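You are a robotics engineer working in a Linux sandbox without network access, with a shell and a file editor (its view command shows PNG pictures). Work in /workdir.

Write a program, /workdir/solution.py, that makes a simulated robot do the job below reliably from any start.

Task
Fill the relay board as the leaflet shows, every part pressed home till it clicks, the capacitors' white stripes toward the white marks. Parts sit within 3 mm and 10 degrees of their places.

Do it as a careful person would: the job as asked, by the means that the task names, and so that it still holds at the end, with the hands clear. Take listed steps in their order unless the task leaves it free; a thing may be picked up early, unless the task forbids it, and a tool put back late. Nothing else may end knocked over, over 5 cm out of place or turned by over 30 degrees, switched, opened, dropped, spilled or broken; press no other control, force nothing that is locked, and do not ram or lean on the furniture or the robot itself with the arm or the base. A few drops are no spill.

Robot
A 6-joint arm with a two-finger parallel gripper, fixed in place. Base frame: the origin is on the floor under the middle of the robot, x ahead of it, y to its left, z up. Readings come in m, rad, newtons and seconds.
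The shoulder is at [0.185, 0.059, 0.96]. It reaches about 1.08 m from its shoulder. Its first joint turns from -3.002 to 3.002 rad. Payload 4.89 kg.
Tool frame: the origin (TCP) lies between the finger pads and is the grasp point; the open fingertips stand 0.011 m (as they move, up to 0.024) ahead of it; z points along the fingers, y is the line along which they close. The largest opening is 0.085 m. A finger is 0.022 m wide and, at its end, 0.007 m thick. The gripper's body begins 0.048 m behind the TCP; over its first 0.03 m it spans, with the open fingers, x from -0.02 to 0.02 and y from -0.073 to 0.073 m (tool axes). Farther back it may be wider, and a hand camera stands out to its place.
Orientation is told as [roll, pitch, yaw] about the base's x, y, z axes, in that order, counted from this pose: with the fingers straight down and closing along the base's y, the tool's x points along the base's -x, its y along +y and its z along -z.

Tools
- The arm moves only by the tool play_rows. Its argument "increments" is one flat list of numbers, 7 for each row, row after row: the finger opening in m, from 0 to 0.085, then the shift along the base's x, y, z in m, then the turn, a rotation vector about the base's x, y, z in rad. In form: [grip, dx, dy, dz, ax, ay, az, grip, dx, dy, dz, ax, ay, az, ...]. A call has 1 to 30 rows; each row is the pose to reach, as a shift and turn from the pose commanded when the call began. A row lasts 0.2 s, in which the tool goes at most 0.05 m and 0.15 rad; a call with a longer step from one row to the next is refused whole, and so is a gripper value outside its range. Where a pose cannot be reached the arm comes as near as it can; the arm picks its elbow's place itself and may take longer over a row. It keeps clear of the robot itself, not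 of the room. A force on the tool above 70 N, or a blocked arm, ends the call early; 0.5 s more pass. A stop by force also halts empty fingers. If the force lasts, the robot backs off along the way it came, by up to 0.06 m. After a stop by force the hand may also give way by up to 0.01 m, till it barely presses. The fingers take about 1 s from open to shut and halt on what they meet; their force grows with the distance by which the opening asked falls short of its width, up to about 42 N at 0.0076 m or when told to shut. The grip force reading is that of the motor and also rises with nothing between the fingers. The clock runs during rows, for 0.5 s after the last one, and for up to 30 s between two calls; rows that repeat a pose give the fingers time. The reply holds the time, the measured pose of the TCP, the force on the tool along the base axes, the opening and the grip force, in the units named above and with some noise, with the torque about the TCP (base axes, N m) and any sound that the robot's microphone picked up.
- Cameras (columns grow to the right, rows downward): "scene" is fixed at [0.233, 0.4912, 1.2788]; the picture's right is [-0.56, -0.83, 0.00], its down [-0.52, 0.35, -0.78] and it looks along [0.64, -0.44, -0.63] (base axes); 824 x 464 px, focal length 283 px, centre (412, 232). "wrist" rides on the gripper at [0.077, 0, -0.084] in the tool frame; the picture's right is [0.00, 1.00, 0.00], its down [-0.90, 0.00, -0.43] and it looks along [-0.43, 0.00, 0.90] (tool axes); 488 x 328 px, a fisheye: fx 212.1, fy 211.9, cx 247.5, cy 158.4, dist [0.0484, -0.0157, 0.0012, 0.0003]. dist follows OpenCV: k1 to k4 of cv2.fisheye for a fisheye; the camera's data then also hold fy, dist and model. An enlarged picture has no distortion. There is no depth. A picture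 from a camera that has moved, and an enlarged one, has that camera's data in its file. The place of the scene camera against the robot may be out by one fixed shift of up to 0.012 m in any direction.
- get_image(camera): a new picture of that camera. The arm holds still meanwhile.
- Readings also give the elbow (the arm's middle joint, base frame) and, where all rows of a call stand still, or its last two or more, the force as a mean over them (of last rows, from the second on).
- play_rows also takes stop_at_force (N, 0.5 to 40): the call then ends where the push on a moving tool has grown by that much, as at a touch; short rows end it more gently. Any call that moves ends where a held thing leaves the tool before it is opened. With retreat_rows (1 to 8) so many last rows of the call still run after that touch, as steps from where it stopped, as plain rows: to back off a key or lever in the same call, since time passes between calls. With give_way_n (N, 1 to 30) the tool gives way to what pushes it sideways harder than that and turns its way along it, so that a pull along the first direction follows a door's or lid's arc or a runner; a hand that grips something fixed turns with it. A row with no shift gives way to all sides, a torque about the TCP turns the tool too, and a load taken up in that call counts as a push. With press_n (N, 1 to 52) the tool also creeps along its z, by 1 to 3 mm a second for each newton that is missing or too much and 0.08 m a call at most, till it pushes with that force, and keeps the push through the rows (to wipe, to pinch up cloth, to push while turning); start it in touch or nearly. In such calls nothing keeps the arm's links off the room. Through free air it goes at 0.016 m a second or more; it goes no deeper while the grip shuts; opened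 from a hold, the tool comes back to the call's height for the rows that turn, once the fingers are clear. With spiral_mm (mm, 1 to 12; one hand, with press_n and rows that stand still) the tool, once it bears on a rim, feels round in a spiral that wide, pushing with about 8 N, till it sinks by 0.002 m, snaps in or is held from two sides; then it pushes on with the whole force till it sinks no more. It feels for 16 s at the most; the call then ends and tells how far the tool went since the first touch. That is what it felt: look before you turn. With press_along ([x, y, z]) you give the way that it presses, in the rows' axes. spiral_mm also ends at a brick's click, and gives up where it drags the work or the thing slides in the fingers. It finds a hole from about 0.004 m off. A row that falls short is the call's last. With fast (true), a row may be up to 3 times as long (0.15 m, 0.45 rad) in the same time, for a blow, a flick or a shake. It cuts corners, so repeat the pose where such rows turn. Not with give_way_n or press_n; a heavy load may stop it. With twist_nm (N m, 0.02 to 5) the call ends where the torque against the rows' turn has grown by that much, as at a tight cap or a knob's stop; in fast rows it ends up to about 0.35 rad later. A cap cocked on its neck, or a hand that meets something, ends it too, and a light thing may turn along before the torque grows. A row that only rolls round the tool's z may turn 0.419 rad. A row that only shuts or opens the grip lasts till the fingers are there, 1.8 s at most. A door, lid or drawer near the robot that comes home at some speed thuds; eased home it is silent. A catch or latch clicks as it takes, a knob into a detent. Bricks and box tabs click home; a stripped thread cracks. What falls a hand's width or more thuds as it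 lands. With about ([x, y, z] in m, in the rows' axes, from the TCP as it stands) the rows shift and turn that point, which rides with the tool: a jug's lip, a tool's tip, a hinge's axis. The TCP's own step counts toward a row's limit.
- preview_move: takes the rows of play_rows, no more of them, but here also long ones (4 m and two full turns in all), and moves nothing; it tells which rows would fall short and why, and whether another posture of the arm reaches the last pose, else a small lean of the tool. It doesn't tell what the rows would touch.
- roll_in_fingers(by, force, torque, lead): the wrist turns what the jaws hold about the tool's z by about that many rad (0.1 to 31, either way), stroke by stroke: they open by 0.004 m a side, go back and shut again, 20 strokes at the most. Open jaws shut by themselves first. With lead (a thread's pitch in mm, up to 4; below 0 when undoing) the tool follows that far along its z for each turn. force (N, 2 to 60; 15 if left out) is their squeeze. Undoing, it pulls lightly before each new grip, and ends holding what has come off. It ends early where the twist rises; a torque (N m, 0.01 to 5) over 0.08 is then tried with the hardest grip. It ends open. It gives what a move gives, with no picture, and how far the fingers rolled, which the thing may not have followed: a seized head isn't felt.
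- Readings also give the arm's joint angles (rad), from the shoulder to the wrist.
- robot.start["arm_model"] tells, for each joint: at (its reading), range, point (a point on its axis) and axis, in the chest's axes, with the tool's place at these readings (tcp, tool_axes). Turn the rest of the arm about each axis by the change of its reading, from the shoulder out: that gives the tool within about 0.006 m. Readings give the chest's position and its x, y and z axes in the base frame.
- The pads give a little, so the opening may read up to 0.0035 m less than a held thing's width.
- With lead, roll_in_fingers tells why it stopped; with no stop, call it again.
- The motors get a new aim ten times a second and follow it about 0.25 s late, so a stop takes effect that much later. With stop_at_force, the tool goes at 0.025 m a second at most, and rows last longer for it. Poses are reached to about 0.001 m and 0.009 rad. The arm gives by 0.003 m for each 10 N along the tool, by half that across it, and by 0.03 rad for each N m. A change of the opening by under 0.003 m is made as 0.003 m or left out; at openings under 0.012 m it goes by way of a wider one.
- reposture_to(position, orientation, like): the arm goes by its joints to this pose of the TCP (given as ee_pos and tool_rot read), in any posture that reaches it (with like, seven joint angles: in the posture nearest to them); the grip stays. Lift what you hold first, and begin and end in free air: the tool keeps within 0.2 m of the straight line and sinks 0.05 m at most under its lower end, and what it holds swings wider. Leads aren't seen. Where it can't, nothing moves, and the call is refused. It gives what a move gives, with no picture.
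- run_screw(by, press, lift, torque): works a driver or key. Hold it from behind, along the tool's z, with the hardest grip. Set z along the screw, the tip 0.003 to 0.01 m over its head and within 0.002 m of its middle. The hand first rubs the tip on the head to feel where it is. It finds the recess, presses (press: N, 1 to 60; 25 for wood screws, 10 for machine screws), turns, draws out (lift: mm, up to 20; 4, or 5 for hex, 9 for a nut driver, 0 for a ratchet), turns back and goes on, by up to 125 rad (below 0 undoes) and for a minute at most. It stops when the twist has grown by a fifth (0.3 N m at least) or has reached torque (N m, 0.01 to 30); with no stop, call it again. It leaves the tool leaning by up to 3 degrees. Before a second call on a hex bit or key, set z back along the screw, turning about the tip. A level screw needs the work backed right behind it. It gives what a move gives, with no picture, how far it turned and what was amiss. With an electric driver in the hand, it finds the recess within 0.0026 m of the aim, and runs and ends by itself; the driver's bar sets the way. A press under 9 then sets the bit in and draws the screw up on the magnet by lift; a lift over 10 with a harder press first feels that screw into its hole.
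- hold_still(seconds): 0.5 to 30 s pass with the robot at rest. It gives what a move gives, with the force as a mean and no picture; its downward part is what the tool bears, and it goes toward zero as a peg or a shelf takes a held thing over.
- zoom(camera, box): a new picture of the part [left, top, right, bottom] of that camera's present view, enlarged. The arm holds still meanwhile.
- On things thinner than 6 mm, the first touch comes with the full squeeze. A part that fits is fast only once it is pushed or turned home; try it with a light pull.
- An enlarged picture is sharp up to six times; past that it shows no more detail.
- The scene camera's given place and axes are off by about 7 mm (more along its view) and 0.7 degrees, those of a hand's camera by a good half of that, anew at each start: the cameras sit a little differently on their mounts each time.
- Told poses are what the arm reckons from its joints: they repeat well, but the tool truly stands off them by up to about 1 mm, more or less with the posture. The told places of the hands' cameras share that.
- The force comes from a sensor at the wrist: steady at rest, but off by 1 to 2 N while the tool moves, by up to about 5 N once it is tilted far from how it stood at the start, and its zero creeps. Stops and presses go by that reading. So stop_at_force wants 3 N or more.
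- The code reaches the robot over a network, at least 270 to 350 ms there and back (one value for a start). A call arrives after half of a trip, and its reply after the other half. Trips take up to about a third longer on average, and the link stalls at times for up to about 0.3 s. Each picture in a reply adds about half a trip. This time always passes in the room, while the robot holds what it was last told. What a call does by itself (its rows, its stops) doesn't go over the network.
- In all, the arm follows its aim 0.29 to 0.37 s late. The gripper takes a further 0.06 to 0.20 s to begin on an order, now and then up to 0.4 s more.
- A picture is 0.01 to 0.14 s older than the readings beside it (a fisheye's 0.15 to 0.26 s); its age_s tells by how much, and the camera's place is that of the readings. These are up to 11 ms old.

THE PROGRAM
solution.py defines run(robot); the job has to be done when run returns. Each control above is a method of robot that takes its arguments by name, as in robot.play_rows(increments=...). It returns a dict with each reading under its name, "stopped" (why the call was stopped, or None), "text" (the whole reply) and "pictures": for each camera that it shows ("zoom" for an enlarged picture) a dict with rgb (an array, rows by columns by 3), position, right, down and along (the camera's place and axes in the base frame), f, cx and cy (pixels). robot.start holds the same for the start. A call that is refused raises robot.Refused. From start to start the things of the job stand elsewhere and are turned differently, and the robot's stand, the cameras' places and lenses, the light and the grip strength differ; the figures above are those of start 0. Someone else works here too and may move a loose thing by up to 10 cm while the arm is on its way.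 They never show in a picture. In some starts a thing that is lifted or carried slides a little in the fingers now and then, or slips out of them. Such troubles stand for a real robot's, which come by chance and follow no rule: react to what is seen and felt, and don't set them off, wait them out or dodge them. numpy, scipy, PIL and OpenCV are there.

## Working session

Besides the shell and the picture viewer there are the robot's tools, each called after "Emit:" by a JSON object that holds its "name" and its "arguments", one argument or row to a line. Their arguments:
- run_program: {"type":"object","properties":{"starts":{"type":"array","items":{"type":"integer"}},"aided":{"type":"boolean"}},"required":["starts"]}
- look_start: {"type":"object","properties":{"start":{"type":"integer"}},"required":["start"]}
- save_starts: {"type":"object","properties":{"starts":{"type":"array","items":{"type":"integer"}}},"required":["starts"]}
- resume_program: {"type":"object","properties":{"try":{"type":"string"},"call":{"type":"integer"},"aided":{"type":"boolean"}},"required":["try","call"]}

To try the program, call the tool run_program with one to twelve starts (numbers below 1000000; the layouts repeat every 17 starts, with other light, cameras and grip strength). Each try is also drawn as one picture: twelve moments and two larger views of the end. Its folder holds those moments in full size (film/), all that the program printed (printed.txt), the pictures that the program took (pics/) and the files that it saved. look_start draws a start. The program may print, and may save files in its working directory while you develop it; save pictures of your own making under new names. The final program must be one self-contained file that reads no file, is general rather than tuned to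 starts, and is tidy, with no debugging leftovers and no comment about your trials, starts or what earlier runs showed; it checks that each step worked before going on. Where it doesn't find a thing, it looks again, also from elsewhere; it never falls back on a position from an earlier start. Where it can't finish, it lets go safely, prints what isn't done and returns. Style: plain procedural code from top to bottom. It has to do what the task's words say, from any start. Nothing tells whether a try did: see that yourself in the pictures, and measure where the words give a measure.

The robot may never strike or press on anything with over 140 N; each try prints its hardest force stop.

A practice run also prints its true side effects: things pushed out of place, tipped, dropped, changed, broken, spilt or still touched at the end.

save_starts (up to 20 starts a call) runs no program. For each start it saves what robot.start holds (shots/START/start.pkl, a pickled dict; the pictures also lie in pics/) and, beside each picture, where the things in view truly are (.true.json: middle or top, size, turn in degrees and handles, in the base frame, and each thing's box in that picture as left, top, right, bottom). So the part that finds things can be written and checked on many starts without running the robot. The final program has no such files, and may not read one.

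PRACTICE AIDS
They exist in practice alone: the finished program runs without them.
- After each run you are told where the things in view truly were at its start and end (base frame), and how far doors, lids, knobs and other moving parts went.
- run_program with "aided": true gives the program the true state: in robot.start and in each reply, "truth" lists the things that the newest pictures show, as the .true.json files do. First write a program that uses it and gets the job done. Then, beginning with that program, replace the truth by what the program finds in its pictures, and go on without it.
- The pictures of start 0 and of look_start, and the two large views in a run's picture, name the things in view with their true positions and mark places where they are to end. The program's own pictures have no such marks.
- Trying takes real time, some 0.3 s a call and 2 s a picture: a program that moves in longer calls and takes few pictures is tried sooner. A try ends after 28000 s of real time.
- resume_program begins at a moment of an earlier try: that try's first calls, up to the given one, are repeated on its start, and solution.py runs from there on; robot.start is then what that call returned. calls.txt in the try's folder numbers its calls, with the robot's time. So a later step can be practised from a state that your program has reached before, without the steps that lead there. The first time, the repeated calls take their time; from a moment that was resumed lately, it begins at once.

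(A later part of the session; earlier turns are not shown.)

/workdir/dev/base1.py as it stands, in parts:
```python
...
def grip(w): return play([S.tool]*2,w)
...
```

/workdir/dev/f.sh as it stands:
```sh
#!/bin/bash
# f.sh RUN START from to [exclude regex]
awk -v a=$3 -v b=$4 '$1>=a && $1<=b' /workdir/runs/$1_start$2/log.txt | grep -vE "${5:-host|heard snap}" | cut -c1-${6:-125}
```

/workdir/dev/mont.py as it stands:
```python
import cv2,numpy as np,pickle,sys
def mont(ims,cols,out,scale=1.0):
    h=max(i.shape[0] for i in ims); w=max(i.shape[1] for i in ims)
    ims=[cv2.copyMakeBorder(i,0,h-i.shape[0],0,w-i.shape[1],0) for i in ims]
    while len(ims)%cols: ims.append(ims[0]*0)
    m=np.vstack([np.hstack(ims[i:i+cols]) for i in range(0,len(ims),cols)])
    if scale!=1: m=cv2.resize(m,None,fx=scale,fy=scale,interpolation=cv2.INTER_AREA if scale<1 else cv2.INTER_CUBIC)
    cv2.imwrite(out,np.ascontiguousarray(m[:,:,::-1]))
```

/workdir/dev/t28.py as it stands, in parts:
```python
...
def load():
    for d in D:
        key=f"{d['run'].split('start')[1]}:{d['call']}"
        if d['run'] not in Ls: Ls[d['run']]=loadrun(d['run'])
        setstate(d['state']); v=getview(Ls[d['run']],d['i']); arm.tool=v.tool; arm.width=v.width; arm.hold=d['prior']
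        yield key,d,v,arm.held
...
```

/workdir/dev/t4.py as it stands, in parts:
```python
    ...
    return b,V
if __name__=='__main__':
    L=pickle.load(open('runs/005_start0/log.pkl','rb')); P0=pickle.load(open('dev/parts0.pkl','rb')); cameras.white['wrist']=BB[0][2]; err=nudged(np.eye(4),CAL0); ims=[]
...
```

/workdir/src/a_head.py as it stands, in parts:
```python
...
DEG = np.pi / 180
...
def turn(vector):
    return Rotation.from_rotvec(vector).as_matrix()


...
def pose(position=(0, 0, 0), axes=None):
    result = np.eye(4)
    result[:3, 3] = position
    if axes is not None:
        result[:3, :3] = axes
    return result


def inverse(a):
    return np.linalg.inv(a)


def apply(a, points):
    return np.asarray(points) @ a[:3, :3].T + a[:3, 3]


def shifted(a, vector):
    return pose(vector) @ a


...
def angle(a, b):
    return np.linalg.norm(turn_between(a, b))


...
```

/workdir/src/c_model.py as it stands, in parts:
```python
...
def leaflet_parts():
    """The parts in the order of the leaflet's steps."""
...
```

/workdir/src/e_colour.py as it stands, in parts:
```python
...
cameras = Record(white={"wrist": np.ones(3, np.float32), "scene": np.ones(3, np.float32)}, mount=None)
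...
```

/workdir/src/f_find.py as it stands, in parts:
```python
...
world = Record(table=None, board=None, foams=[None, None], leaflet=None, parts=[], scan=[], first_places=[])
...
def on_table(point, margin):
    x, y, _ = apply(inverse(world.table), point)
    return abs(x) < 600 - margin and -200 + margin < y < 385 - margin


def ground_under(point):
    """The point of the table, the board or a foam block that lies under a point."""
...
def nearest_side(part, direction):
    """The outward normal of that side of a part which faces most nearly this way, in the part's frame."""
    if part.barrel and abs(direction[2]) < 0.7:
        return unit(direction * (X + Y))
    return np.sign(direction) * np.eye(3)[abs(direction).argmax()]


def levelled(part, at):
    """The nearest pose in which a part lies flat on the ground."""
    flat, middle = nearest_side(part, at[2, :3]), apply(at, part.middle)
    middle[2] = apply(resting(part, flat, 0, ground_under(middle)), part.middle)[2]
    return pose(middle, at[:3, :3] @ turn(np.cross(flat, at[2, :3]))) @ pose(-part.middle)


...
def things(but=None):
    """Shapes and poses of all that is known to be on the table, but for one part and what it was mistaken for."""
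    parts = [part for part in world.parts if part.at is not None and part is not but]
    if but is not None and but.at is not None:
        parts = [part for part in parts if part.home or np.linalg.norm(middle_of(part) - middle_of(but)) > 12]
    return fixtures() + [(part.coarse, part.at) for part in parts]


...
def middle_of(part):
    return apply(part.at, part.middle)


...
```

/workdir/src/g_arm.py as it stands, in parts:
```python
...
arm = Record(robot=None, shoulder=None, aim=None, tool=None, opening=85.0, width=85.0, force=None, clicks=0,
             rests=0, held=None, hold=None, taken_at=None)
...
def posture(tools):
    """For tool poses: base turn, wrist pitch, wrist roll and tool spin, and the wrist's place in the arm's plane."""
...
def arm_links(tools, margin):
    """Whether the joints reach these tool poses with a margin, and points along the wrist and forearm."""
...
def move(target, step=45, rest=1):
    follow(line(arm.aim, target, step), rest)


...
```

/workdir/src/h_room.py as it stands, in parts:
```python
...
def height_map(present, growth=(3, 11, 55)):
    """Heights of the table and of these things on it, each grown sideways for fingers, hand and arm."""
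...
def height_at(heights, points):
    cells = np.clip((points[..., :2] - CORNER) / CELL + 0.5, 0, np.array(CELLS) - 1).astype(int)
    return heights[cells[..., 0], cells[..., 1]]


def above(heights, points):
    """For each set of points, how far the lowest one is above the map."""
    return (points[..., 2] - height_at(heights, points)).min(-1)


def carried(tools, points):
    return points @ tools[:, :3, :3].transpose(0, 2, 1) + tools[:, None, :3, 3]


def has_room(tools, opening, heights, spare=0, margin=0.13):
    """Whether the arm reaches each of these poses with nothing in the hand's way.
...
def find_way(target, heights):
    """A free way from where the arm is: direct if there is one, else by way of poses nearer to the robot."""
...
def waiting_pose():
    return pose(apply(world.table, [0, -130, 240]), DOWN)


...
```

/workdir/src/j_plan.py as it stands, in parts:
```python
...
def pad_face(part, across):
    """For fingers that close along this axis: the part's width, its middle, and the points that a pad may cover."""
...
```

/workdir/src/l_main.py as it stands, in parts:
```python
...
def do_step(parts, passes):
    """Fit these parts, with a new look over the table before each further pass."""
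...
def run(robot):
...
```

Emit:
{"name": "run_program", "arguments": {
  "starts": [2008,2009,2010,2011,2012,2013,2014,2015]
}}

```text
start 2008: the program ran to its end; ended at 1499 s after 488 calls; force stops 0; side effects: none; picture: runs/023_start2008/film.png
truly, at the start (base frame, m): orange relay middle [0.724, 0.38, 0.751], turned 118.0 degrees; blue relay middle [0.945, 0.25, 0.751], turned 147.0 degrees; blue relay middle [0.876, 0.339, 0.751], turned 14.0 degrees; orange relay middle [0.77, 0.349, 0.751], turned -79.0 degrees; cream timer module middle [0.807, -0.502, 0.754], turned 9.0 degrees; yellow fuse middle [0.884, 0.261, 0.744], turned 104.0 degrees; green fuse middle [0.635, 0.192, 0.744], turned 85.0 degrees; red fuse middle [0.759, 0.101, 0.745], turned 90.0 degrees; blue fuse middle [0.676, 0.089, 0.749], turned 90.0 degrees; clear fuse cover middle [0.878, 0.153, 0.758], turned -76.0 degrees; purple capacitor middle [0.691, -0.262, 0.753], turned -78.0 degrees; purple capacitor middle [0.747, -0.269, 0.752], turned 77.0 degrees; two-way terminal plug middle [0.811, -0.234, 0.749], turned 176.0 degrees; three-way terminal plug middle [0.895, -0.141, 0.747], turned -158.0 degrees; four-way terminal plug middle [0.64, -0.285, 0.747], turned 158.0 degrees; gold heat sink middle [0.859, -0.281, 0.751], turned -180.0 degrees
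truly, at the end (base frame, m): orange relay middle [0.818, -0.092, 0.779], turned -90.0 degrees; blue relay middle [0.818, -0.046, 0.779], turned -90.0 degrees; blue relay middle [0.818, 0.0, 0.779], turned -90.0 degrees; orange relay middle [0.818, 0.046, 0.779], turned -90.0 degrees; cream timer module middle [0.818, -0.168, 0.78], turned -90.0 degrees; yellow fuse middle [0.75, 0.041, 0.773], turned 90.0 degrees; green fuse middle [0.75, 0.019, 0.774], turned -90.0 degrees; red fuse middle [0.75, -0.003, 0.773], turned -90.0 degrees; blue fuse middle [0.75, -0.025, 0.773], turned -90.0 degrees; clear fuse cover middle [0.75, 0.008, 0.778], turned 90.0 degrees; purple capacitor middle [0.75, -0.132, 0.78], turned -90.0 degrees; purple capacitor middle [0.75, -0.082, 0.78], turned -90.0 degrees; two-way terminal plug middle [0.684, 0.048, 0.77], turned -90.0 degrees; three-way terminal plug middle [0.684, -0.002, 0.77], turned 90.0 degrees; four-way terminal plug middle [0.684, -0.062, 0.77], turned 91.0 degrees; gold heat sink middle [0.75, -0.187, 0.775], turned -90.0 degrees
sim 1499s real 1669s cpu 165s calls 488 mem 303

start 2009: the program ran to its end; ended at 1523 s after 517 calls; force stops 0; side effects: none; picture: runs/023_start2009/film.png
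truly, at the start (base frame, m): orange relay middle [0.472, 0.105, 0.753], turned 163.0 degrees; blue relay middle [0.663, 0.156, 0.751], turned 176.0 degrees; blue relay middle [0.524, 0.265, 0.751], turned 119.0 degrees; orange relay middle [0.548, 0.148, 0.754], turned 90.0 degrees; cream timer module middle [0.448, -0.251, 0.748], turned 77.0 degrees; yellow fuse middle [0.849, 0.232, 0.744], turned -25.0 degrees; green fuse middle [0.739, 0.126, 0.744], turned -157.0 degrees; red fuse middle [0.765, 0.251, 0.744], turned 23.0 degrees; blue fuse middle [0.445, 0.231, 0.744], turned 12.0 degrees; clear fuse cover middle [0.887, 0.322, 0.758], turned -5.0 degrees; purple capacitor middle [0.765, 0.035, 0.753], turned 179.0 degrees; purple capacitor middle [0.497, -0.441, 0.752], turned -89.0 degrees; two-way terminal plug middle [0.718, -0.413, 0.747], turned 110.0 degrees; three-way terminal plug middle [0.574, -0.429, 0.747], turned 98.0 degrees; four-way terminal plug middle [0.57, -0.185, 0.751], turned 35.0 degrees; gold heat sink middle [0.611, -0.513, 0.751], turned 1.0 degrees
truly, at the end (base frame, m): orange relay middle [0.668, -0.041, 0.779], turned -90.0 degrees; blue relay middle [0.668, 0.005, 0.779], turned -90.0 degrees; blue relay middle [0.668, 0.051, 0.779], turned -90.0 degrees; orange relay middle [0.668, 0.097, 0.779], turned -90.0 degrees; cream timer module middle [0.668, -0.118, 0.78], turned -90.0 degrees; yellow fuse middle [0.6, 0.091, 0.773], turned -90.0 degrees; green fuse middle [0.6, 0.069, 0.773], turned -90.0 degrees; red fuse middle [0.6, 0.047, 0.773], turned -90.0 degrees; blue fuse middle [0.6, 0.025, 0.773], turned -90.0 degrees; clear fuse cover middle [0.6, 0.058, 0.778], turned -90.0 degrees; purple capacitor middle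 [0.6, -0.082, 0.78], turned -90.0 degrees; purple capacitor middle [0.6, -0.032, 0.78], turned -90.0 degrees; two-way terminal plug middle [0.534, 0.098, 0.77], turned 89.0 degrees; three-way terminal plug middle [0.534, 0.048, 0.77], turned -90.0 degrees; four-way terminal plug middle [0.534, -0.012, 0.77], turned -90.0 degrees; gold heat sink middle [0.6, -0.137, 0.775], turned -90.0 degrees
sim 1522s real 1701s cpu 152s calls 517 mem 304

start 2010: the program ran to its end; ended at 1524 s after 531 calls; force stops 0; side effects: none; picture: runs/023_start2010/film.png
truly, at the start (base frame, m): orange relay middle [0.852, 0.279, 0.751], turned -47.0 degrees; blue relay middle [0.872, 0.222, 0.754], turned 0.0 degrees; blue relay middle [0.682, 0.264, 0.751], turned -70.0 degrees; orange relay middle [0.747, 0.248, 0.754], turned 90.0 degrees; cream timer module middle [0.762, -0.365, 0.748], turned -144.0 degrees; yellow fuse middle [0.945, 0.402, 0.744], turned 43.0 degrees; green fuse middle [0.652, 0.383, 0.744], turned -73.0 degrees; red fuse middle [0.885, 0.479, 0.744], turned 11.0 degrees; blue fuse middle [0.648, 0.479, 0.744], turned -44.0 degrees; clear fuse cover middle [0.971, 0.334, 0.758], turned -176.0 degrees; purple capacitor middle [0.681, -0.263, 0.752], turned 177.0 degrees; purple capacitor middle [0.87, -0.14, 0.752], turned -30.0 degrees; two-way terminal plug middle [0.625, -0.113, 0.747], turned 77.0 degrees; three-way terminal plug middle [0.646, -0.182, 0.747], turned -117.0 degrees; four-way terminal plug middle [0.677, -0.331, 0.747], turned 152.0 degrees; gold heat sink middle [1.003, -0.195, 0.751], turned -45.0 degrees
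truly, at the end (base frame, m): orange relay middle [0.818, 0.197, 0.779], turned -90.0 degrees; blue relay middle [0.818, 0.105, 0.778], turned -90.0 degrees; blue relay middle [0.818, 0.151, 0.779], turned -90.0 degrees; orange relay middle [0.818, 0.059, 0.779], turned -90.0 degrees; cream timer module middle [0.818, -0.018, 0.78], turned -90.0 degrees; yellow fuse middle [0.75, 0.191, 0.773], turned 90.0 degrees; green fuse middle [0.75, 0.169, 0.774], turned -90.0 degrees; red fuse middle [0.75, 0.147, 0.773], turned -90.0 degrees; blue fuse middle [0.75, 0.125, 0.773], turned -90.0 degrees; clear fuse cover middle [0.75, 0.158, 0.778], turned -90.0 degrees; purple capacitor middle [0.75, 0.068, 0.78], turned -90.0 degrees; purple capacitor middle [0.75, 0.018, 0.78], turned -90.0 degrees; two-way terminal plug middle [0.684, 0.198, 0.77], turned 90.0 degrees; three-way terminal plug middle [0.684, 0.148, 0.77], turned -90.0 degrees; four-way terminal plug middle [0.684, 0.088, 0.77], turned 90.0 degrees; gold heat sink middle [0.75, -0.037, 0.775], turned -90.0 degrees
sim 1524s real 1786s cpu 152s calls 531 mem 303

start 2011: the program ran to its end; ended at 1642 s after 542 calls; force stops 0; side effects: none; picture: runs/023_start2011/film.png
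truly, at the start (base frame, m): orange relay middle [0.847, 0.445, 0.751], turned 167.0 degrees; blue relay middle [0.761, 0.487, 0.751], turned -169.0 degrees; blue relay middle [0.68, 0.282, 0.751], turned -92.0 degrees; orange relay middle [0.915, 0.434, 0.751], turned -65.0 degrees; cream timer module middle [0.962, -0.357, 0.748], turned -100.0 degrees; yellow fuse middle [1.035, 0.349, 0.744], turned 43.0 degrees; green fuse middle [0.874, 0.106, 0.746], turned -2.0 degrees; red fuse middle [0.643, 0.343, 0.744], turned 160.0 degrees; blue fuse middle [0.592, 0.417, 0.744], turned 4.0 degrees; clear fuse cover middle [0.88, 0.305, 0.758], turned -123.0 degrees; purple capacitor middle [0.897, -0.021, 0.752], turned 46.0 degrees; purple capacitor middle [0.887, -0.274, 0.752], turned 96.0 degrees; two-way terminal plug middle [0.629, -0.306, 0.747], turned -176.0 degrees; three-way terminal plug middle [0.7, -0.338, 0.747], turned -85.0 degrees; four-way terminal plug middle [0.836, -0.086, 0.749], turned 180.0 degrees; gold heat sink middle [0.909, -0.173, 0.751], turned 5.0 degrees
truly, at the end (base frame, m): orange relay middle [0.818, 0.197, 0.779], turned -90.0 degrees; blue relay middle [0.818, 0.105, 0.779], turned -90.0 degrees; blue relay middle [0.818, 0.151, 0.779], turned -90.0 degrees; orange relay middle [0.818, 0.059, 0.779], turned -90.0 degrees; cream timer module middle [0.818, -0.018, 0.78], turned -90.0 degrees; yellow fuse middle [0.75, 0.191, 0.773], turned 90.0 degrees; green fuse middle [0.75, 0.169, 0.773], turned -90.0 degrees; red fuse middle [0.75, 0.147, 0.774], turned -90.0 degrees; blue fuse middle [0.75, 0.125, 0.773], turned -90.0 degrees; clear fuse cover middle [0.75, 0.158, 0.778], turned -90.0 degrees; purple capacitor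 middle [0.75, 0.018, 0.78], turned -90.0 degrees; purple capacitor middle [0.75, 0.068, 0.78], turned -90.0 degrees; two-way terminal plug middle [0.684, 0.198, 0.77], turned -90.0 degrees; three-way terminal plug middle [0.684, 0.148, 0.77], turned -90.0 degrees; four-way terminal plug middle [0.684, 0.088, 0.771], turned 90.0 degrees; gold heat sink middle [0.75, -0.037, 0.775], turned -90.0 degrees
sim 1642s real 1911s cpu 172s calls 542 mem 302

start 2012: the program ran to its end; ended at 1520 s after 518 calls; force stops 0; side effects: none; picture: runs/023_start2012/film.png
truly, at the start (base frame, m): orange relay middle [0.573, 0.489, 0.751], turned -112.0 degrees; blue relay middle [0.752, 0.456, 0.751], turned 13.0 degrees; blue relay middle [0.802, 0.384, 0.751], turned 160.0 degrees; orange relay middle [0.848, 0.385, 0.751], turned -35.0 degrees; cream timer module middle [0.778, -0.141, 0.748], turned -172.0 degrees; yellow fuse middle [0.533, 0.191, 0.748], turned 180.0 degrees; green fuse middle [0.801, 0.123, 0.744], turned 85.0 degrees; red fuse middle [0.574, 0.562, 0.744], turned 160.0 degrees; blue fuse middle [0.798, 0.244, 0.744], turned -170.0 degrees; clear fuse cover middle [0.968, 0.415, 0.758], turned 20.0 degrees; purple capacitor middle [0.495, 0.101, 0.753], turned 169.0 degrees; purple capacitor middle [0.849, -0.119, 0.752], turned -23.0 degrees; two-way terminal plug middle [0.691, -0.045, 0.747], turned 110.0 degrees; three-way terminal plug middle [0.761, -0.29, 0.747], turned 158.0 degrees; four-way terminal plug middle [0.859, -0.252, 0.747], turned 144.0 degrees; gold heat sink middle [0.799, 0.057, 0.751], turned 2.0 degrees
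truly, at the end (base frame, m): orange relay middle [0.718, 0.247, 0.779], turned -90.0 degrees; blue relay middle [0.718, 0.155, 0.779], turned -90.0 degrees; blue relay middle [0.718, 0.201, 0.779], turned -90.0 degrees; orange relay middle [0.718, 0.109, 0.779], turned -90.0 degrees; cream timer module middle [0.718, 0.032, 0.78], turned -90.0 degrees; yellow fuse middle [0.65, 0.241, 0.773], turned 90.0 degrees; green fuse middle [0.65, 0.219, 0.774], turned -90.0 degrees; red fuse middle [0.65, 0.197, 0.773], turned -90.0 degrees; blue fuse middle [0.65, 0.175, 0.773], turned -90.0 degrees; clear fuse cover middle [0.65, 0.208, 0.778], turned -90.0 degrees; purple capacitor middle [0.65, 0.118, 0.78], turned -90.0 degrees; purple capacitor middle [0.65, 0.068, 0.78], turned -90.0 degrees; two-way terminal plug middle [0.584, 0.248, 0.77], turned 91.0 degrees; three-way terminal plug middle [0.584, 0.198, 0.77], turned -90.0 degrees; four-way terminal plug middle [0.584, 0.138, 0.771], turned -90.0 degrees; gold heat sink middle [0.65, 0.013, 0.775], turned -90.0 degrees
sim 1520s real 1674s cpu 155s calls 518 mem 302

start 2013: the program ran to its end; ended at 1315 s after 450 calls; force stops 0; side effects: none; picture: runs/023_start2013/film.png
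truly, at the start (base frame, m): orange relay middle [0.729, -0.006, 0.753], turned 0.0 degrees; blue relay middle [0.707, 0.173, 0.751], turned 119.0 degrees; blue relay middle [0.739, 0.416, 0.751], turned -118.0 degrees; orange relay middle [0.655, 0.146, 0.757], turned 135.0 degrees; cream timer module middle [0.585, -0.484, 0.748], turned 141.0 degrees; yellow fuse middle [0.743, 0.248, 0.744], turned -19.0 degrees; green fuse middle [0.751, 0.079, 0.744], turned -42.0 degrees; red fuse middle [0.433, 0.089, 0.744], turned -47.0 degrees; blue fuse middle [0.793, 0.383, 0.744], turned -26.0 degrees; clear fuse cover middle [0.477, 0.24, 0.758], turned -107.0 degrees; purple capacitor middle [0.484, -0.292, 0.752], turned 170.0 degrees; purple capacitor middle [0.799, -0.41, 0.752], turned -68.0 degrees; two-way terminal plug middle [0.779, -0.334, 0.747], turned 116.0 degrees; three-way terminal plug middle [0.534, -0.203, 0.747], turned -154.0 degrees; four-way terminal plug middle [0.701, -0.412, 0.747], turned 2.0 degrees; gold heat sink middle [0.728, -0.209, 0.751], turned 164.0 degrees
truly, at the end (base frame, m): orange relay middle [0.668, 0.097, 0.779], turned -90.0 degrees; blue relay middle [0.668, 0.051, 0.779], turned -90.0 degrees; blue relay middle [0.668, 0.005, 0.778], turned -90.0 degrees; orange relay middle [0.668, -0.042, 0.779], turned -90.0 degrees; cream timer module middle [0.668, -0.118, 0.78], turned -90.0 degrees; yellow fuse middle [0.6, 0.091, 0.773], turned 90.0 degrees; green fuse middle [0.6, 0.069, 0.773], turned -90.0 degrees; red fuse middle [0.6, 0.047, 0.773], turned -90.0 degrees; blue fuse middle [0.6, 0.025, 0.773], turned -90.0 degrees; clear fuse cover middle [0.6, 0.058, 0.778], turned 90.0 degrees; purple capacitor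 middle [0.6, -0.032, 0.78], turned -90.0 degrees; purple capacitor middle [0.6, -0.082, 0.78], turned -90.0 degrees; two-way terminal plug middle [0.534, 0.098, 0.771], turned -90.0 degrees; three-way terminal plug middle [0.534, 0.048, 0.77], turned -90.0 degrees; four-way terminal plug middle [0.534, -0.012, 0.77], turned -90.0 degrees; gold heat sink middle [0.6, -0.137, 0.775], turned -90.0 degrees
sim 1315s real 1483s cpu 148s calls 450 mem 302

start 2014: the program ran to its end; ended at 1335 s after 447 calls; force stops 0; side effects: none; picture: runs/023_start2014/film.png
truly, at the start (base frame, m): orange relay middle [0.639, 0.341, 0.751], turned -138.0 degrees; blue relay middle [0.586, 0.322, 0.751], turned 76.0 degrees; blue relay middle [0.594, 0.184, 0.751], turned 133.0 degrees; orange relay middle [0.755, 0.362, 0.751], turned 159.0 degrees; cream timer module middle [0.594, -0.299, 0.748], turned -155.0 degrees; yellow fuse middle [0.615, 0.117, 0.744], turned -172.0 degrees; green fuse middle [0.753, 0.085, 0.75], turned 90.0 degrees; red fuse middle [0.617, 0.26, 0.744], turned -95.0 degrees; blue fuse middle [0.807, 0.128, 0.744], turned 129.0 degrees; clear fuse cover middle [0.86, 0.202, 0.758], turned -33.0 degrees; purple capacitor middle [0.744, -0.53, 0.752], turned 2.0 degrees; purple capacitor middle [0.837, -0.285, 0.752], turned -21.0 degrees; two-way terminal plug middle [0.814, -0.352, 0.747], turned 16.0 degrees; three-way terminal plug middle [0.827, -0.218, 0.747], turned 6.0 degrees; four-way terminal plug middle [0.631, -0.386, 0.747], turned -44.0 degrees; gold heat sink middle [0.849, -0.049, 0.751], turned -165.0 degrees
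truly, at the end (base frame, m): orange relay middle [0.768, 0.046, 0.779], turned -90.0 degrees; blue relay middle [0.768, 0.0, 0.779], turned -90.0 degrees; blue relay middle [0.768, -0.046, 0.779], turned -90.0 degrees; orange relay middle [0.768, -0.092, 0.779], turned -90.0 degrees; cream timer module middle [0.768, -0.168, 0.78], turned -90.0 degrees; yellow fuse middle [0.7, 0.041, 0.773], turned 90.0 degrees; green fuse middle [0.7, 0.019, 0.773], turned -90.0 degrees; red fuse middle [0.7, -0.003, 0.774], turned -90.0 degrees; blue fuse middle [0.7, -0.025, 0.773], turned -90.0 degrees; clear fuse cover middle [0.7, 0.008, 0.778], turned 90.0 degrees; purple capacitor middle [0.7, -0.083, 0.78], turned -90.0 degrees; purple capacitor middle [0.7, -0.133, 0.78], turned -90.0 degrees; two-way terminal plug middle [0.634, 0.048, 0.77], turned -90.0 degrees; three-way terminal plug middle [0.634, -0.002, 0.77], turned 90.0 degrees; four-way terminal plug middle [0.634, -0.062, 0.771], turned -90.0 degrees; gold heat sink middle [0.7, -0.187, 0.775], turned -90.0 degrees
sim 1335s real 1520s cpu 111s calls 447 mem 302

start 2015: the program ran to its end; ended at 1538 s after 514 calls; force stops 0; side effects: none; picture: runs/023_start2015/film.png
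truly, at the start (base frame, m): orange relay middle [0.715, 0.254, 0.751], turned 165.0 degrees; blue relay middle [0.629, 0.456, 0.751], turned 85.0 degrees; blue relay middle [0.823, 0.37, 0.751], turned -25.0 degrees; orange relay middle [0.847, 0.095, 0.751], turned -171.0 degrees; cream timer module middle [0.887, -0.343, 0.748], turned 30.0 degrees; yellow fuse middle [0.553, 0.414, 0.744], turned 104.0 degrees; green fuse middle [0.589, 0.236, 0.749], turned 180.0 degrees; red fuse middle [0.577, 0.49, 0.744], turned -111.0 degrees; blue fuse middle [0.835, 0.259, 0.744], turned -84.0 degrees; clear fuse cover middle [0.921, 0.452, 0.758], turned 156.0 degrees; purple capacitor middle [0.874, 0.024, 0.752], turned 168.0 degrees; purple capacitor middle [0.59, -0.154, 0.752], turned 3.0 degrees; two-way terminal plug middle [0.713, -0.08, 0.751], turned 88.0 degrees; three-way terminal plug middle [0.608, -0.282, 0.747], turned -10.0 degrees; four-way terminal plug middle [0.637, -0.367, 0.747], turned -46.0 degrees; gold heat sink middle [0.891, -0.202, 0.751], turned -159.0 degrees
truly, at the end (base frame, m): orange relay middle [0.768, 0.059, 0.779], turned -90.0 degrees; blue relay middle [0.768, 0.105, 0.779], turned -90.0 degrees; blue relay middle [0.768, 0.151, 0.779], turned -90.0 degrees; orange relay middle [0.768, 0.197, 0.779], turned -90.0 degrees; cream timer module middle [0.768, -0.018, 0.78], turned -90.0 degrees; yellow fuse middle [0.7, 0.191, 0.773], turned 90.0 degrees; green fuse middle [0.7, 0.169, 0.773], turned -90.0 degrees; red fuse middle [0.7, 0.147, 0.773], turned -90.0 degrees; blue fuse middle [0.7, 0.125, 0.773], turned -90.0 degrees; clear fuse cover middle [0.7, 0.158, 0.778], turned 90.0 degrees; purple capacitor middle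 [0.7, 0.018, 0.78], turned -90.0 degrees; purple capacitor middle [0.7, 0.068, 0.78], turned -90.0 degrees; two-way terminal plug middle [0.634, 0.198, 0.77], turned -90.0 degrees; three-way terminal plug middle [0.634, 0.148, 0.77], turned -90.0 degrees; four-way terminal plug middle [0.634, 0.088, 0.771], turned -90.0 degrees; gold heat sink middle [0.7, -0.037, 0.775], turned -90.0 degrees
sim 1538s real 1778s cpu 178s calls 514 mem 301
```

```bash
cd /workdir; cat > dev/tr.sh <<'EOF'
#!/bin/bash
# tr.sh RUN : troubles of each start
for d in /workdir/runs/$1_start*; do echo "== ${d##*start} clicks $(grep -c 'heard.*\(snap\|click\)' $d/log.txt)"; grep -E 'TROUBLE|LOOK AGAIN|reposture|short|has moved|survey \[.[a-z]|suspect|LEG.*push |aside|pop|thud' $d/log.txt | cut -c1-110; done
EOF
chmod +x dev/tr.sh; dev/tr.sh 023
```

```text
== 2008 clicks 18
== 2009 clicks 18
295 TROUBLE heat sink it doesn't click; it may be upside down 
== 2010 clicks 18
137 TROUBLE orange relay it slipped out of the fingers 
144 suspect orange relay 1.09 [-165.61 14.70 11.45]
154 TROUBLE orange relay the fingers didn't get down to it 
232 TROUBLE green fuse the fingers didn't close on it 
243 suspect green fuse 2.02 [-346.12 -163.28 5.07]
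== 2011 clicks 18
150 LEG fuse cover aside 0.00 False 0.00
163 LEG yellow fuse push 68.53 False 0.00
174 LEG yellow fuse push 78.60 True 0.00
225 TROUBLE green fuse the fingers didn't close on it 
237 suspect green fuse 2.11 [50.94 142.94 4.67]
365 TROUBLE heat sink it doesn't click; it may be upside down 
== 2012 clicks 18
258 TROUBLE fuse cover the fingers didn't close on it 
== 2013 clicks 18
250 TROUBLE capacitor it is no longer where it was 
262 suspect capacitor 1.49 [354.86 -110.25 12.26]
== 2014 clicks 18
== 2015 clicks 18
142 TROUBLE yellow fuse the fingers didn't close on it 
153 suspect yellow fuse 1.99 [-268.87 -107.04 3.91]
249 TROUBLE fuse cover it slipped out of the fingers 
257 suspect fuse cover 1.48 [-386.82 189.33 18.46]
443 LEG 2-way plug push 102.82 True 0.00
```

```bash
cd /workdir && for a in "2010 226 233" "2011 219 226" "2015 136 143" "2012 250 272" "2010 146 166"; do echo "== $a"; dev/f.sh 023 $a; done; echo; grep -h 'gripped 40.90' runs/02[0-3]_start*/log.txt | awk '{print $4}' | sort -n | tr '\n' ' '
```

```text
== 2010 226 233
228 before grip 0.81 [0.22 -0.08 -0.20 -0.11 0.55 0.06]
230 gripped 29.00 0.00 [0.30 0.30 -1.10] [-0.11 0.27 0.29 -0.09 -0.08 0.11]
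232 TROUBLE green fuse the fingers didn't close on it 
== 2011 219 226
221 before grip 0.87 [-0.16 -0.10 0.14 -0.07 0.08 0.05]
223 gripped 29.00 0.00 [0.10 -1.60 -0.70] [-0.35 -0.02 -0.25 0.05 -0.08 -0.23]
225 TROUBLE green fuse the fingers didn't close on it 
== 2015 136 143
138 before grip 0.86 [0.35 0.39 -0.19 -0.07 0.46 -0.02]
140 gripped 29.00 0.00 [-0.10 1.60 -0.60] [0.47 -0.02 0.23 0.21 -0.17 0.08]
142 TROUBLE yellow fuse the fingers didn't close on it 
== 2012 250 272
251 examine fuse cover 2 0.94 0.09 0.62
251 LEG fuse cover table 45.00 True 85.00
254 before grip 0.62 [0.18 0.25 -0.34 -0.03 0.00 -0.37]
256 gripped 40.90 46.10 [2.10 0.80 3.70] [-2.27 -0.64 -2.04 -0.08 -0.19 -0.04]
258 TROUBLE fuse cover the fingers didn't close on it 
265 examine fuse cover 2 0.77 0.31 0.57
267 examine fuse cover 3 0.88 0.32 0.59
267 LEG fuse cover table 30.00 False 68.61
269 before grip 0.79 [0.26 -0.01 -0.06 0.06 -0.01 0.01]
271 gripped 40.90 43.20 [1.70 1.10 2.90] [1.14 0.29 -1.62 0.10 0.20 -0.10]
== 2010 146 166
149 examine orange relay 2 1.35 0.14 0.77
149 LEG orange relay table 85.00 True 33.90
152 before grip 0.74 [-0.38 -0.23 -0.30 0.17 -0.42 0.05]
153 touched True 5.00 [-0.20 0.50 0.50]
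154 TROUBLE orange relay the fingers didn't get down to it 
160 examine orange relay 2 1.39 0.14 0.78
160 LEG orange relay table 90.00 False 54.80
162 before grip 0.81 [-0.17 -0.20 -0.20 0.11 -0.12 -0.12]
164 gripped 42.80 42.90 [0.50 0.00 -0.10] [-0.51 0.09 -0.13 0.25 -0.01 -0.05]

41.00 41.00 41.00 41.10 41.10 41.10 41.10 41.10 41.10 41.20 41.20 41.20 41.20 41.20 41.20 41.20 41.20 41.20 41.20 41.20 41.20 41.20 41.20 41.20 41.20 41.30 41.30 41.30 41.30 41.30 41.30 41.30 41.30 41.30 41.30 43.20 43.20 43.20 43.60 43.60 46.10 
```

```bash
cd /workdir && cat dev/t15.py; ls dev/world*.pkl | wc -l; grep -n 'def setstate' -A14 dev/lib.py; grep -n 'def loadrun' -A10 dev/lib.py
```

```text
# planner over all layouts, with surveyed poses
from t4 import *
def note(*a,**k): pass
def desc(part,kind,leg):
    if kind=='push': return f'PUSH{leg.opening}'
    g=leg.grip; lean=np.arccos(-g[2,2])/DEG
    return kind[0]+(f'{lean:.0f}' if kind!='table' else ('L' if abs(g[2,1])>.5 else ''))+('c' if g[2,0]<-.1 and kind!='table' else '')+('~' if kind=='table' and np.abs(g[:3,1]).max()<.995 and not part.barrel else '')+('!' if leg.opening-pad_face(part,nearest_side(part,g[:3,1]))[0]<8 else '')
for s in map(int,sys.argv[1:]):
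    world.board,world.leaflet,world.foams,ats=pickle.load(open(f'dev/world{s}.pkl','rb')); world.table=world.board; world.parts=leaflet_parts(); t0=time.time(); out=[]
    for p,at in zip(world.parts,ats): p.at=at
    for p in world.parts:
        o=[]; t1=time.time()
        if p.at is None: out.append('none'); continue
        for k in range(4):
            leg=plan(p,height_map(things(but=p))); kind=leg and leg.kind
            if kind is None: o.append('FAIL:'+p.name); p.at=world.board@p.socket; break
            o.append(desc(p,kind,leg)); p.at=leg.goal
            if kind=='socket': break
        out.append('>'.join(o)+(f'({time.time()-t1:.0f}s)' if time.time()-t1>4 else ''))
    print(s,' '.join(out),f'{time.time()-t0:.0f}s',flush=True)
17
78:def setstate(S):
79-    if not world.parts: world.parts=leaflet_parts()
80-    world.board,world.foams,world.leaflet,cameras.mount,cameras.white=S['board'],S['foams'],S['leaflet'],S['mount'],S['white']; world.table=S.get('table',S['board'])
81-    for p,(at,ex,home) in zip(world.parts,S['parts']): p.at,p.last_seen,p.home=at,ex,home
82-    arm.held=None if S['held'] is None else world.parts[S['held']]; arm.aim=S['aim']; arm.opening=S['opening']
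83-def getview(L,i):
84-    d=L['views'][i]; rgb=cv2.imread(L['pics'][i])[...,::-1].copy()
85-    return Record(rgb=rgb,smooth=cv2.GaussianBlur(rgb.astype(np.float32),(0,0),0.8),camera=d['tool']@cameras.mount,tool=d['tool'],f=d['f'],centre=d['centre'],source='wrist',maps={},hand=[(FINGER,a) for a in finger_poses(d['tool'],d['width'])],width=d['width'])
86-def label(im,t): cv2.putText(im,t,(3,14),0,0.45,(255,255,0),1,cv2.LINE_AA); return im
87-TNAMES={'clear fuse cover':'fuse cover','gold heat sink':'heat sink','purple capacitor':'capacitor','cream timer module':'timer','two-way terminal plug':'2-way plug','three-way terminal plug':'3-way plug','four-way terminal plug':'4-way plug','small red knob':'red knob','small white knob':'white knob'}
88-def truth_of(L,i,p,near):
89-    T=[t for t in L['views'][i].get('truth') or [] if TNAMES.get(t['name'],t['name'])==p.name]
90-    return min(T,key=lambda t:np.linalg.norm(np.array(t['centre'])*1e3-near)) if T else None
91-def holds(run,starts=(0,1,2,3,5,6,9,16)):
92-    for s in starts:
76:def loadrun(name):
77-    L=pickle.load(open(f'/workdir/runs/{name}/log.pkl','rb')); L['name']=name; L['pics']=sorted(glob.glob(f'/workdir/runs/{name}/pics/*_zoom.png'),key=lambda f:int(f.split('/')[-1].split('_')[0])); setstate(L['state']); return L
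78-def setstate(S):
79-    if not world.parts: world.parts=leaflet_parts()
80-    world.board,world.foams,world.leaflet,cameras.mount,cameras.white=S['board'],S['foams'],S['leaflet'],S['mount'],S['white']; world.table=S.get('table',S['board'])
81-    for p,(at,ex,home) in zip(world.parts,S['parts']): p.at,p.last_seen,p.home=at,ex,home
82-    arm.held=None if S['held'] is None else world.parts[S['held']]; arm.aim=S['aim']; arm.opening=S['opening']
83-def getview(L,i):
84-    d=L['views'][i]; rgb=cv2.imread(L['pics'][i])[...,::-1].copy()
85-    return Record(rgb=rgb,smooth=cv2.GaussianBlur(rgb.astype(np.float32),(0,0),0.8),camera=d['tool']@cameras.mount,tool=d['tool'],f=d['f'],centre=d['centre'],source='wrist',maps={},hand=[(FINGER,a) for a in finger_poses(d['tool'],d['width'])],width=d['width'])
86-def label(im,t): cv2.putText(im,t,(3,14),0,0.45,(255,255,0),1,cv2.LINE_AA); return im
```

```bash
cd /workdir && cat dev/t4.py | head -20; cat > dev/t60.py <<'EOF'
# the whole control loop on made-up layouts, with an ideal robot and ideal sight
from t4 import *
import traceback
LOG=[]
def note(*a,**k):
    if a[0] in('TROUBLE','LOOK AGAIN'): LOG.append(' '.join(map(str,a[:4])).strip())
    if a[0]=='LEG' and a[2] in('push','aside'): LOG.append(f'{a[2]}:{a[1]}')
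    if a[0]=='LEG': N[0]+=1
_tb=traceback; _D=Record(joints=None); N=[0]
BOARDS=[pickle.load(open(f'dev/world{s}.pkl','rb')) for s in range(17)]
cameras.mount=pickle.load(open('runs/023_start2008/log.pkl','rb'))['state']['mount']
import lib
G=run.__globals__
def play(poses,**o):
    arm.aim=arm.tool=poses[-1]
    if arm.opening>0: arm.width=arm.opening
    elif CUR: arm.width=pad_face(CUR[0],nearest_side(CUR[0],CUR[1].grip[:3,1]))[0]
    else: arm.width=0
    arm.force=np.zeros(3); return None
CUR=[]
_pick=pick_up
def pick_up(part,leg,heights):
    CUR[:]=[part,leg]
    try: _pick(part,leg,heights)
    finally: pass
_push=push
def push(part,leg):
    CUR[:]=[]; _push(part,leg); part.at=leg.goal
_down=put_down
def put_down(tool):
    p=arm.held; _down(tool); p.at=levelled(p,shifted(p.at,4*Z))
def picture(point,radius): return Record(camera=arm.tool@cameras.mount,tool=arm.tool,hand=[],point=point)
def press(part,goal):
    move(goal@inverse(arm.hold)); part.at,part.home=goal,True; return True
def search(part):
    part.at=part.guesses[-1][1] if part.guesses else None; LOG.append('FEWVIEWS '+part.name)
def look_again(): pass
G.update(note=note,_tb=_tb,_D=_D,play=play,pick_up=pick_up,push=push,put_down=put_down,picture=picture,press=press,search=search,look_again=look_again,
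  fit_closely=lambda p,v:(2,1,1),check_hold=lambda d:None,check_host=lambda f,at,g:at,refine=lambda f,at,*a,**k:at,edge_support=lambda *a,**k:(1,1))
def layout(seed):
    r=np.random.default_rng(seed); a,b=r.integers(17,size=2); c=r.integers(17)
    board,leaflet,foams,ats=BOARDS[a]; to=shifted(board,np.r_[BOARDS[b][0][0,3]-board[0,3],BOARDS[c][0][1,3]-board[1,3],0]); T=to@inverse(board)
    world.board=world.table=to; world.leaflet=T@leaflet; world.foams=[T@f for f in foams]; world.parts=leaflet_parts()
    for p,at in zip(world.parts,ats): p.at=T@at
    for p in world.parts:
        flat=angle(p.at,levelled(p,p.at))<3*DEG and ground_under(middle_of(p))[2]<to[2,3]+1
        H=height_map(things(but=p),(3,))[0]
        for k in range(12 if flat else 0):
            m=middle_of(p); at=pose(m+np.r_[r.normal(0,25,2),0],turn(Z*r.uniform(0,6.3)))@pose(-m)@p.at
            far=np.hypot(*(apply(at,p.middle)[:2]-[60,0]))
            if height_at(H,apply(at,p.skin)).max()<to[2,3]+1 and on_table(apply(at,p.middle),35) and (far<1040 and far>380): p.at=at; break
    return a
if __name__=='__main__':
  for seed in range(int(sys.argv[1]),int(sys.argv[2])):
    a=layout(seed); LOG.clear(); N[0]=0; t0=time.process_time(); first=[middle_of(p) for p in world.parts]
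    arm.aim=arm.tool=waiting_pose(); arm.held=None; arm.opening=arm.width=85.
    try:
        for step in sorted({p.step for p in world.parts}): do_step([p for p in world.parts if p.step==step],1)
        do_step(world.parts,1)
    except Exception: LOG.append(traceback.format_exc()[-400:])
    left=[f'{p.name}@{m[:2].round()}r{np.hypot(m[0]-60,m[1]):.0f}' for p,m in zip(world.parts,first) if not p.home]
    seen=[]; [seen.append(x) for x in LOG if x not in seen]
    print(seed,f'w{a}',world.board[:2,3].round(-1),f'{N[0]} legs {time.process_time()-t0:.0f}s','; '.join(seen)[:330],'LEFT' if left else '',*left,flush=True)
EOF
export OMP_NUM_THREADS=1 OPENBLAS_NUM_THREADS=1; timeout 500 python3 dev/t60.py 0 4
```

```text
from lib import *
TR=pickle.load(open('dev/truth.pkl','rb')); BB=pickle.load(open('dev/boards.pkl','rb'))
NAMES={'clear fuse cover':'fuse cover','gold heat sink':'heat sink','purple capacitor':'capacitor','cream timer module':'timer','two-way terminal plug':'2-way plug','three-way terminal plug':'3-way plug','four-way terminal plug':'4-way plug','small red knob':'red knob','small white knob':'white knob'}
PARTS={p.name:p for p in leaflet_parts()}
def setup(s):
    b,err,white=BB[s]; cameras.white['wrist']=white; V=tiles(s)
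    for v in V: v.camera=v.told@err
    return b,V
if __name__=='__main__':
    L=pickle.load(open('runs/005_start0/log.pkl','rb')); P0=pickle.load(open('dev/parts0.pkl','rb')); cameras.white['wrist']=BB[0][2]; err=nudged(np.eye(4),CAL0); ims=[]
    for tag,name in (('relay','blue relay'),('fuse','red fuse'),('timer','timer'),('cap','capacitor'),('plug4','4-way plug'),('sink','heat sink'),('knob','white knob'),('cover','fuse cover')):
        V=[mkview(p,err) for p in L if p['tag']==tag]; part=PARTS[name]; ref=P0[tag][1]
        for pair in ((1,2),(-1,-2),(0,1),(0,-1)):
            t0=time.time(); W=[V[i] for i in pair]; c=apply(ref,part.middle); c[2]=740; c[:2]+=np.random.randn(2)*2.5
            at,sc,lead=search(part,c,W); w=min(same_ways(part),key=lambda w:angle(at@w,ref))
            print(f'{name:12s}',pair,twist_between(ref,at@w)*[1,1,1,57,57,57],f'score {sc:.2f} lead {lead:.2f} sup {edge_support(part.form,at,W)[0]:.2f} {time.time()-t0:.1f}s')
0 w14 [600. -70.] 23 legs 41s  
1 w8 [700.  30.] 21 legs 34s  
2 w14 [750.  30.] 26 legs 37s  
3 w13 [650. -20.] 23 legs 28s  
```

```bash
cd /workdir; export OMP_NUM_THREADS=1 OPENBLAS_NUM_THREADS=1; (timeout 3000 python3 dev/t60.py 4 50 > v/t60a.txt 2>&1 &  timeout 3000 python3 dev/t60.py 50 96 > v/t60b.txt 2>&1; wait); cat v/t60a.txt v/t60b.txt | grep -v 'legs [0-9]*s *$'; cat v/t60a.txt v/t60b.txt | wc -l
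```

```text
Still running in the background as job /tmp/bash_jobs.1000/ca2b8f280c2f (pid 17874).
```

```bash
cat /tmp/bash_jobs.1000/ca2b8f280c2f/stdout | cut -c1-420
```

```text
5 w11 [650.  30.] 25 legs 42s push:fuse cover 
16 w9 [700.  80.] 26 legs 30s push:2-way plug 
20 w15 [750.  80.] 31 legs 41s aside:green fuse; aside:fuse cover; push:yellow fuse 
24 w6 [750.  30.] 29 legs 29s push:orange relay 
31 w9 [650. -70.] 26 legs 30s push:2-way plug 
36 w6 [600. -20.] 33 legs 43s TROUBLE fuse cover there is no free way; do_step
    try_part(part)
    ~~~~~~~~^^^^^^
  File "/workdir/src/l_main.py", line 79, in try_part
    put_back()
    ~~~~~~~~^^
  File "/workdir/src/l_main.py", line 61, in put_back
    withdraw()
    ~~~~~~~~^^
  File "/workdir/src/h_room.py", line 111, in withdraw
    except arm.robot LEFT fuse cover@[943. 243.]r915
40 w9 [750.  30.] 28 legs 33s push:2-way plug 
44 w11 [750.  80.] 27 legs 21s TROUBLE 3-way plug there is no free way 
45 w15 [700.  30.] 26 legs 33s aside:green fuse; aside:fuse cover; push:yellow fuse 
47 w1 [750.  80.] 20 legs 19s TROUBLE red knob there is no free way; ^^^^^^^^^^^^^^^^^^^^^^^^^^^^^^^^^^^^^^
  File "/workdir/src/l_main.py", line 98, in do_step
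    try_part(part)
    ~~~~~~~~^^^^^^
  File "/workdir/src/l_main.py", line 80, in try_part
    withdraw()
    ~~~~~~~~^^
  File "/workdir/src/h_room.py", line 111, in withdraw
    except arm.robot.R LEFT red knob@[ 987. -221.]r953 white knob@[ 785. -352.]r806 2-way plug@[864. -57.]r806 3-way plug@[ 636. -302.]r650 4-way plug@[ 915. -184.]r875
50 w13 [650.  30.] 27 legs 57s push:2-way plug 
56 w6 [750. 130.] 28 legs 77s TROUBLE fuse cover there is no room for a grip LEFT fuse cover@[1068.  414.]r1090
69 w0 [700.  80.] 22 legs 25s TROUBLE red knob there is no free way; ^^^^^^^^^^^^^^^^^^^^^^^^^^^^^^^^^^^^^^
  File "/workdir/src/l_main.py", line 98, in do_step
    try_part(part)
    ~~~~~~~~^^^^^^
  File "/workdir/src/l_main.py", line 80, in try_part
    withdraw()
    ~~~~~~~~^^
  File "/workdir/src/h_room.py", line 111, in withdraw
    except arm.robot.R LEFT red knob@[1033. -174.]r989 white knob@[ 560. -264.]r565 2-way plug@[ 945. -211.]r910 3-way plug@[ 595. -109.]r546 4-way plug@[ 844. -222.]r815
70 w10 [650.  80.] 23 legs 24s TROUBLE 3-way plug there is no free way; ^^^^^^^^^^^^^^^^^^^^^^^^^^^^^^^^^^^^^^
  File "/workdir/src/l_main.py", line 98, in do_step
    try_part(part)
    ~~~~~~~~^^^^^^
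  File "/workdir/src/l_main.py", line 80, in try_part
    withdraw()
    ~~~~~~~~^^
  File "/workdir/src/h_room.py", line 111, in withdraw
    except arm.robot LEFT 3-way plug@[ 811. -224.]r783 4-way plug@[ 791. -266.]r778
72 w16 [750.  80.] 50 legs 237s push:3-way plug; TROUBLE 3-way plug no way to its socket was found; push:4-way plug 
76 w9 [650. -70.] 26 legs 30s push:2-way plug 
84 w11 [750. -70.] 27 legs 26s push:3-way plug 
94 w0 [750. -70.] 29 legs 49s aside:2-way plug; push:red knob 
126
```

```bash
cd /workdir && export OMP_NUM_THREADS=1 OPENBLAS_NUM_THREADS=1; cat > dev/t61.py <<'EOF'
from t60 import *
import t60
class Stop(Exception): pass
_travel=travel
def travel2(target,heights,rest=1):
    if find_way(target,heights) is None:
        st=[f.name for f in traceback.extract_stack()][-4:-1]
        print(' no way in',st,'held',arm.held and arm.held.name, CUR and CUR[1].kind)
        for n,t in (('from',arm.aim),('to',target)):
            ang,out,up=posture(t[None]); print('  ',n,t[:3,3].round(),'lean',round(np.arccos(-t[2,2])/DEG),'ang',ang[0],'r',np.hypot(out,up).round(),'room',[(d,int(arm_links(shifted(t,d*Z)[None],0)[0][0]),int(has_room(shifted(t,d*Z)[None],max(arm.opening,arm.width),heights,9,0)[0])) for d in (0,12,24,36,50,70,100,140)], 'skin',arm.held and above(heights[1],carried(t[None]@arm.hold,arm.held.skin)).round(1))
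        pickle.dump((arm.aim,target,heights,arm.hold,arm.opening,arm.width,arm.held and world.parts.index(arm.held),[(p.at,p.home) for p in world.parts]),open(f'v/nw{seed}.pkl','wb'))
        raise Stop
    _travel(target,heights,rest)
G['travel']=travel2
for seed in map(int,sys.argv[1:]):
    layout(seed); print(seed); arm.aim=arm.tool=waiting_pose(); arm.held=None; arm.opening=arm.width=85.
    try:
        for step in sorted({p.step for p in world.parts}): do_step([p for p in world.parts if p.step==step],1)
    except Stop: pass
EOF
sed -i 's/world.parts.index(arm.held)/[p is arm.held for p in world.parts].index(True)/' dev/t61.py; (python3 dev/t61.py 36 44 47 > v/o1.txt 2>&1 & python3 dev/t61.py 69 70 > v/o2.txt 2>&1; wait); cat v/o1.txt v/o2.txt
```

```text
36
 no way in ['take_leg', 'put_down', 'put_down'] held fuse cover table
   from [917. 285. 794.] lean 45 ang [ 0.36 -0.18 -0.77 -1.31] r [773.] room [(0, 1, 0), (12, 1, 0), (24, 1, 1), (36, 1, 1), (50, 1, 1), (70, 1, 1), (100, 1, 1), (140, 1, 1)] skin [-40.1]
   to [705. 214. 806.] lean 45 ang [ 0.35 -0.43 -0.68 -0.94] r [510.] room [(0, 1, 0), (12, 1, 1), (24, 1, 1), (36, 1, 1), (50, 1, 1), (70, 1, 1), (100, 1, 1), (140, 1, 1)] skin [-28.2]
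44
 no way in ['pick_up', 'pick_up', 'come_over'] held None table
   from [ 953. -171.  858.] lean 32 ang [-0.48  0.11  0.55  2.54] r [802.] room [(0, 1, 1), (12, 1, 1), (24, 1, 1), (36, 1, 1), (50, 1, 1), (70, 1, 1), (100, 0, 0), (140, 0, 0)] skin None
   to [ 988. -162.  814.] lean 26 ang [-0.43 -0.02  0.46  1.53] r [810.] room [(0, 1, 0), (12, 1, 0), (24, 1, 0), (36, 1, 0), (50, 0, 0), (70, 0, 0), (100, 0, 0), (140, 0, 0)] skin None
47
 no way in ['take_leg', 'set_in', 'line_up'] held red knob socket
   from [ 983. -224.  768.] lean 15 ang [-0.44 -0.1   0.24 -1.99] r [807.] room [(0, 1, 0), (12, 1, 0), (24, 1, 0), (36, 1, 0), (50, 1, 1), (70, 1, 1), (100, 0, 0), (140, 0, 0)] skin [-40.3]
   to [689.  24. 816.] lean 15 ang [-0.18  0.26 -0.    0.  ] r [593.] room [(0, 1, 1), (12, 1, 1), (24, 1, 1), (36, 1, 1), (50, 1, 1), (70, 1, 1), (100, 1, 1), (140, 1, 1)] skin [7.6]
69
 no way in ['take_leg', 'set_in', 'line_up'] held red knob socket
   from [1026. -181.  767.] lean 45 ang [-0.5  -0.25  0.76 -1.91] r [796.] room [(0, 1, 0), (12, 1, 0), (24, 1, 0), (36, 1, 0), (50, 1, 1), (70, 1, 1), (100, 1, 1), (140, 1, 1)] skin [-41.8]
   to [644.  19. 816.] lean 45 ang [-0.21  0.78  0.03 -0.04] r [674.] room [(0, 1, 1), (12, 1, 1), (24, 1, 1), (36, 1, 1), (50, 1, 1), (70, 1, 1), (100, 1, 1), (140, 1, 1)] skin [7.6]
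70
 no way in ['pick_up', 'pick_up', 'come_over'] held None pocket
   from [ 803. -191.  864.] lean 30 ang [-0.35  0.47 -0.23 -2.86] r [798.] room [(0, 1, 1), (12, 1, 1), (24, 1, 1), (36, 1, 1), (50, 1, 1), (70, 0, 0), (100, 0, 0), (140, 0, 0)] skin None
   to [ 773. -196.  812.] lean 35 ang [-0.49 -0.6   0.13  0.19] r [503.] room [(0, 1, 0), (12, 1, 1), (24, 1, 1), (36, 1, 1), (50, 1, 1), (70, 1, 1), (100, 1, 1), (140, 1, 1)] skin None
```

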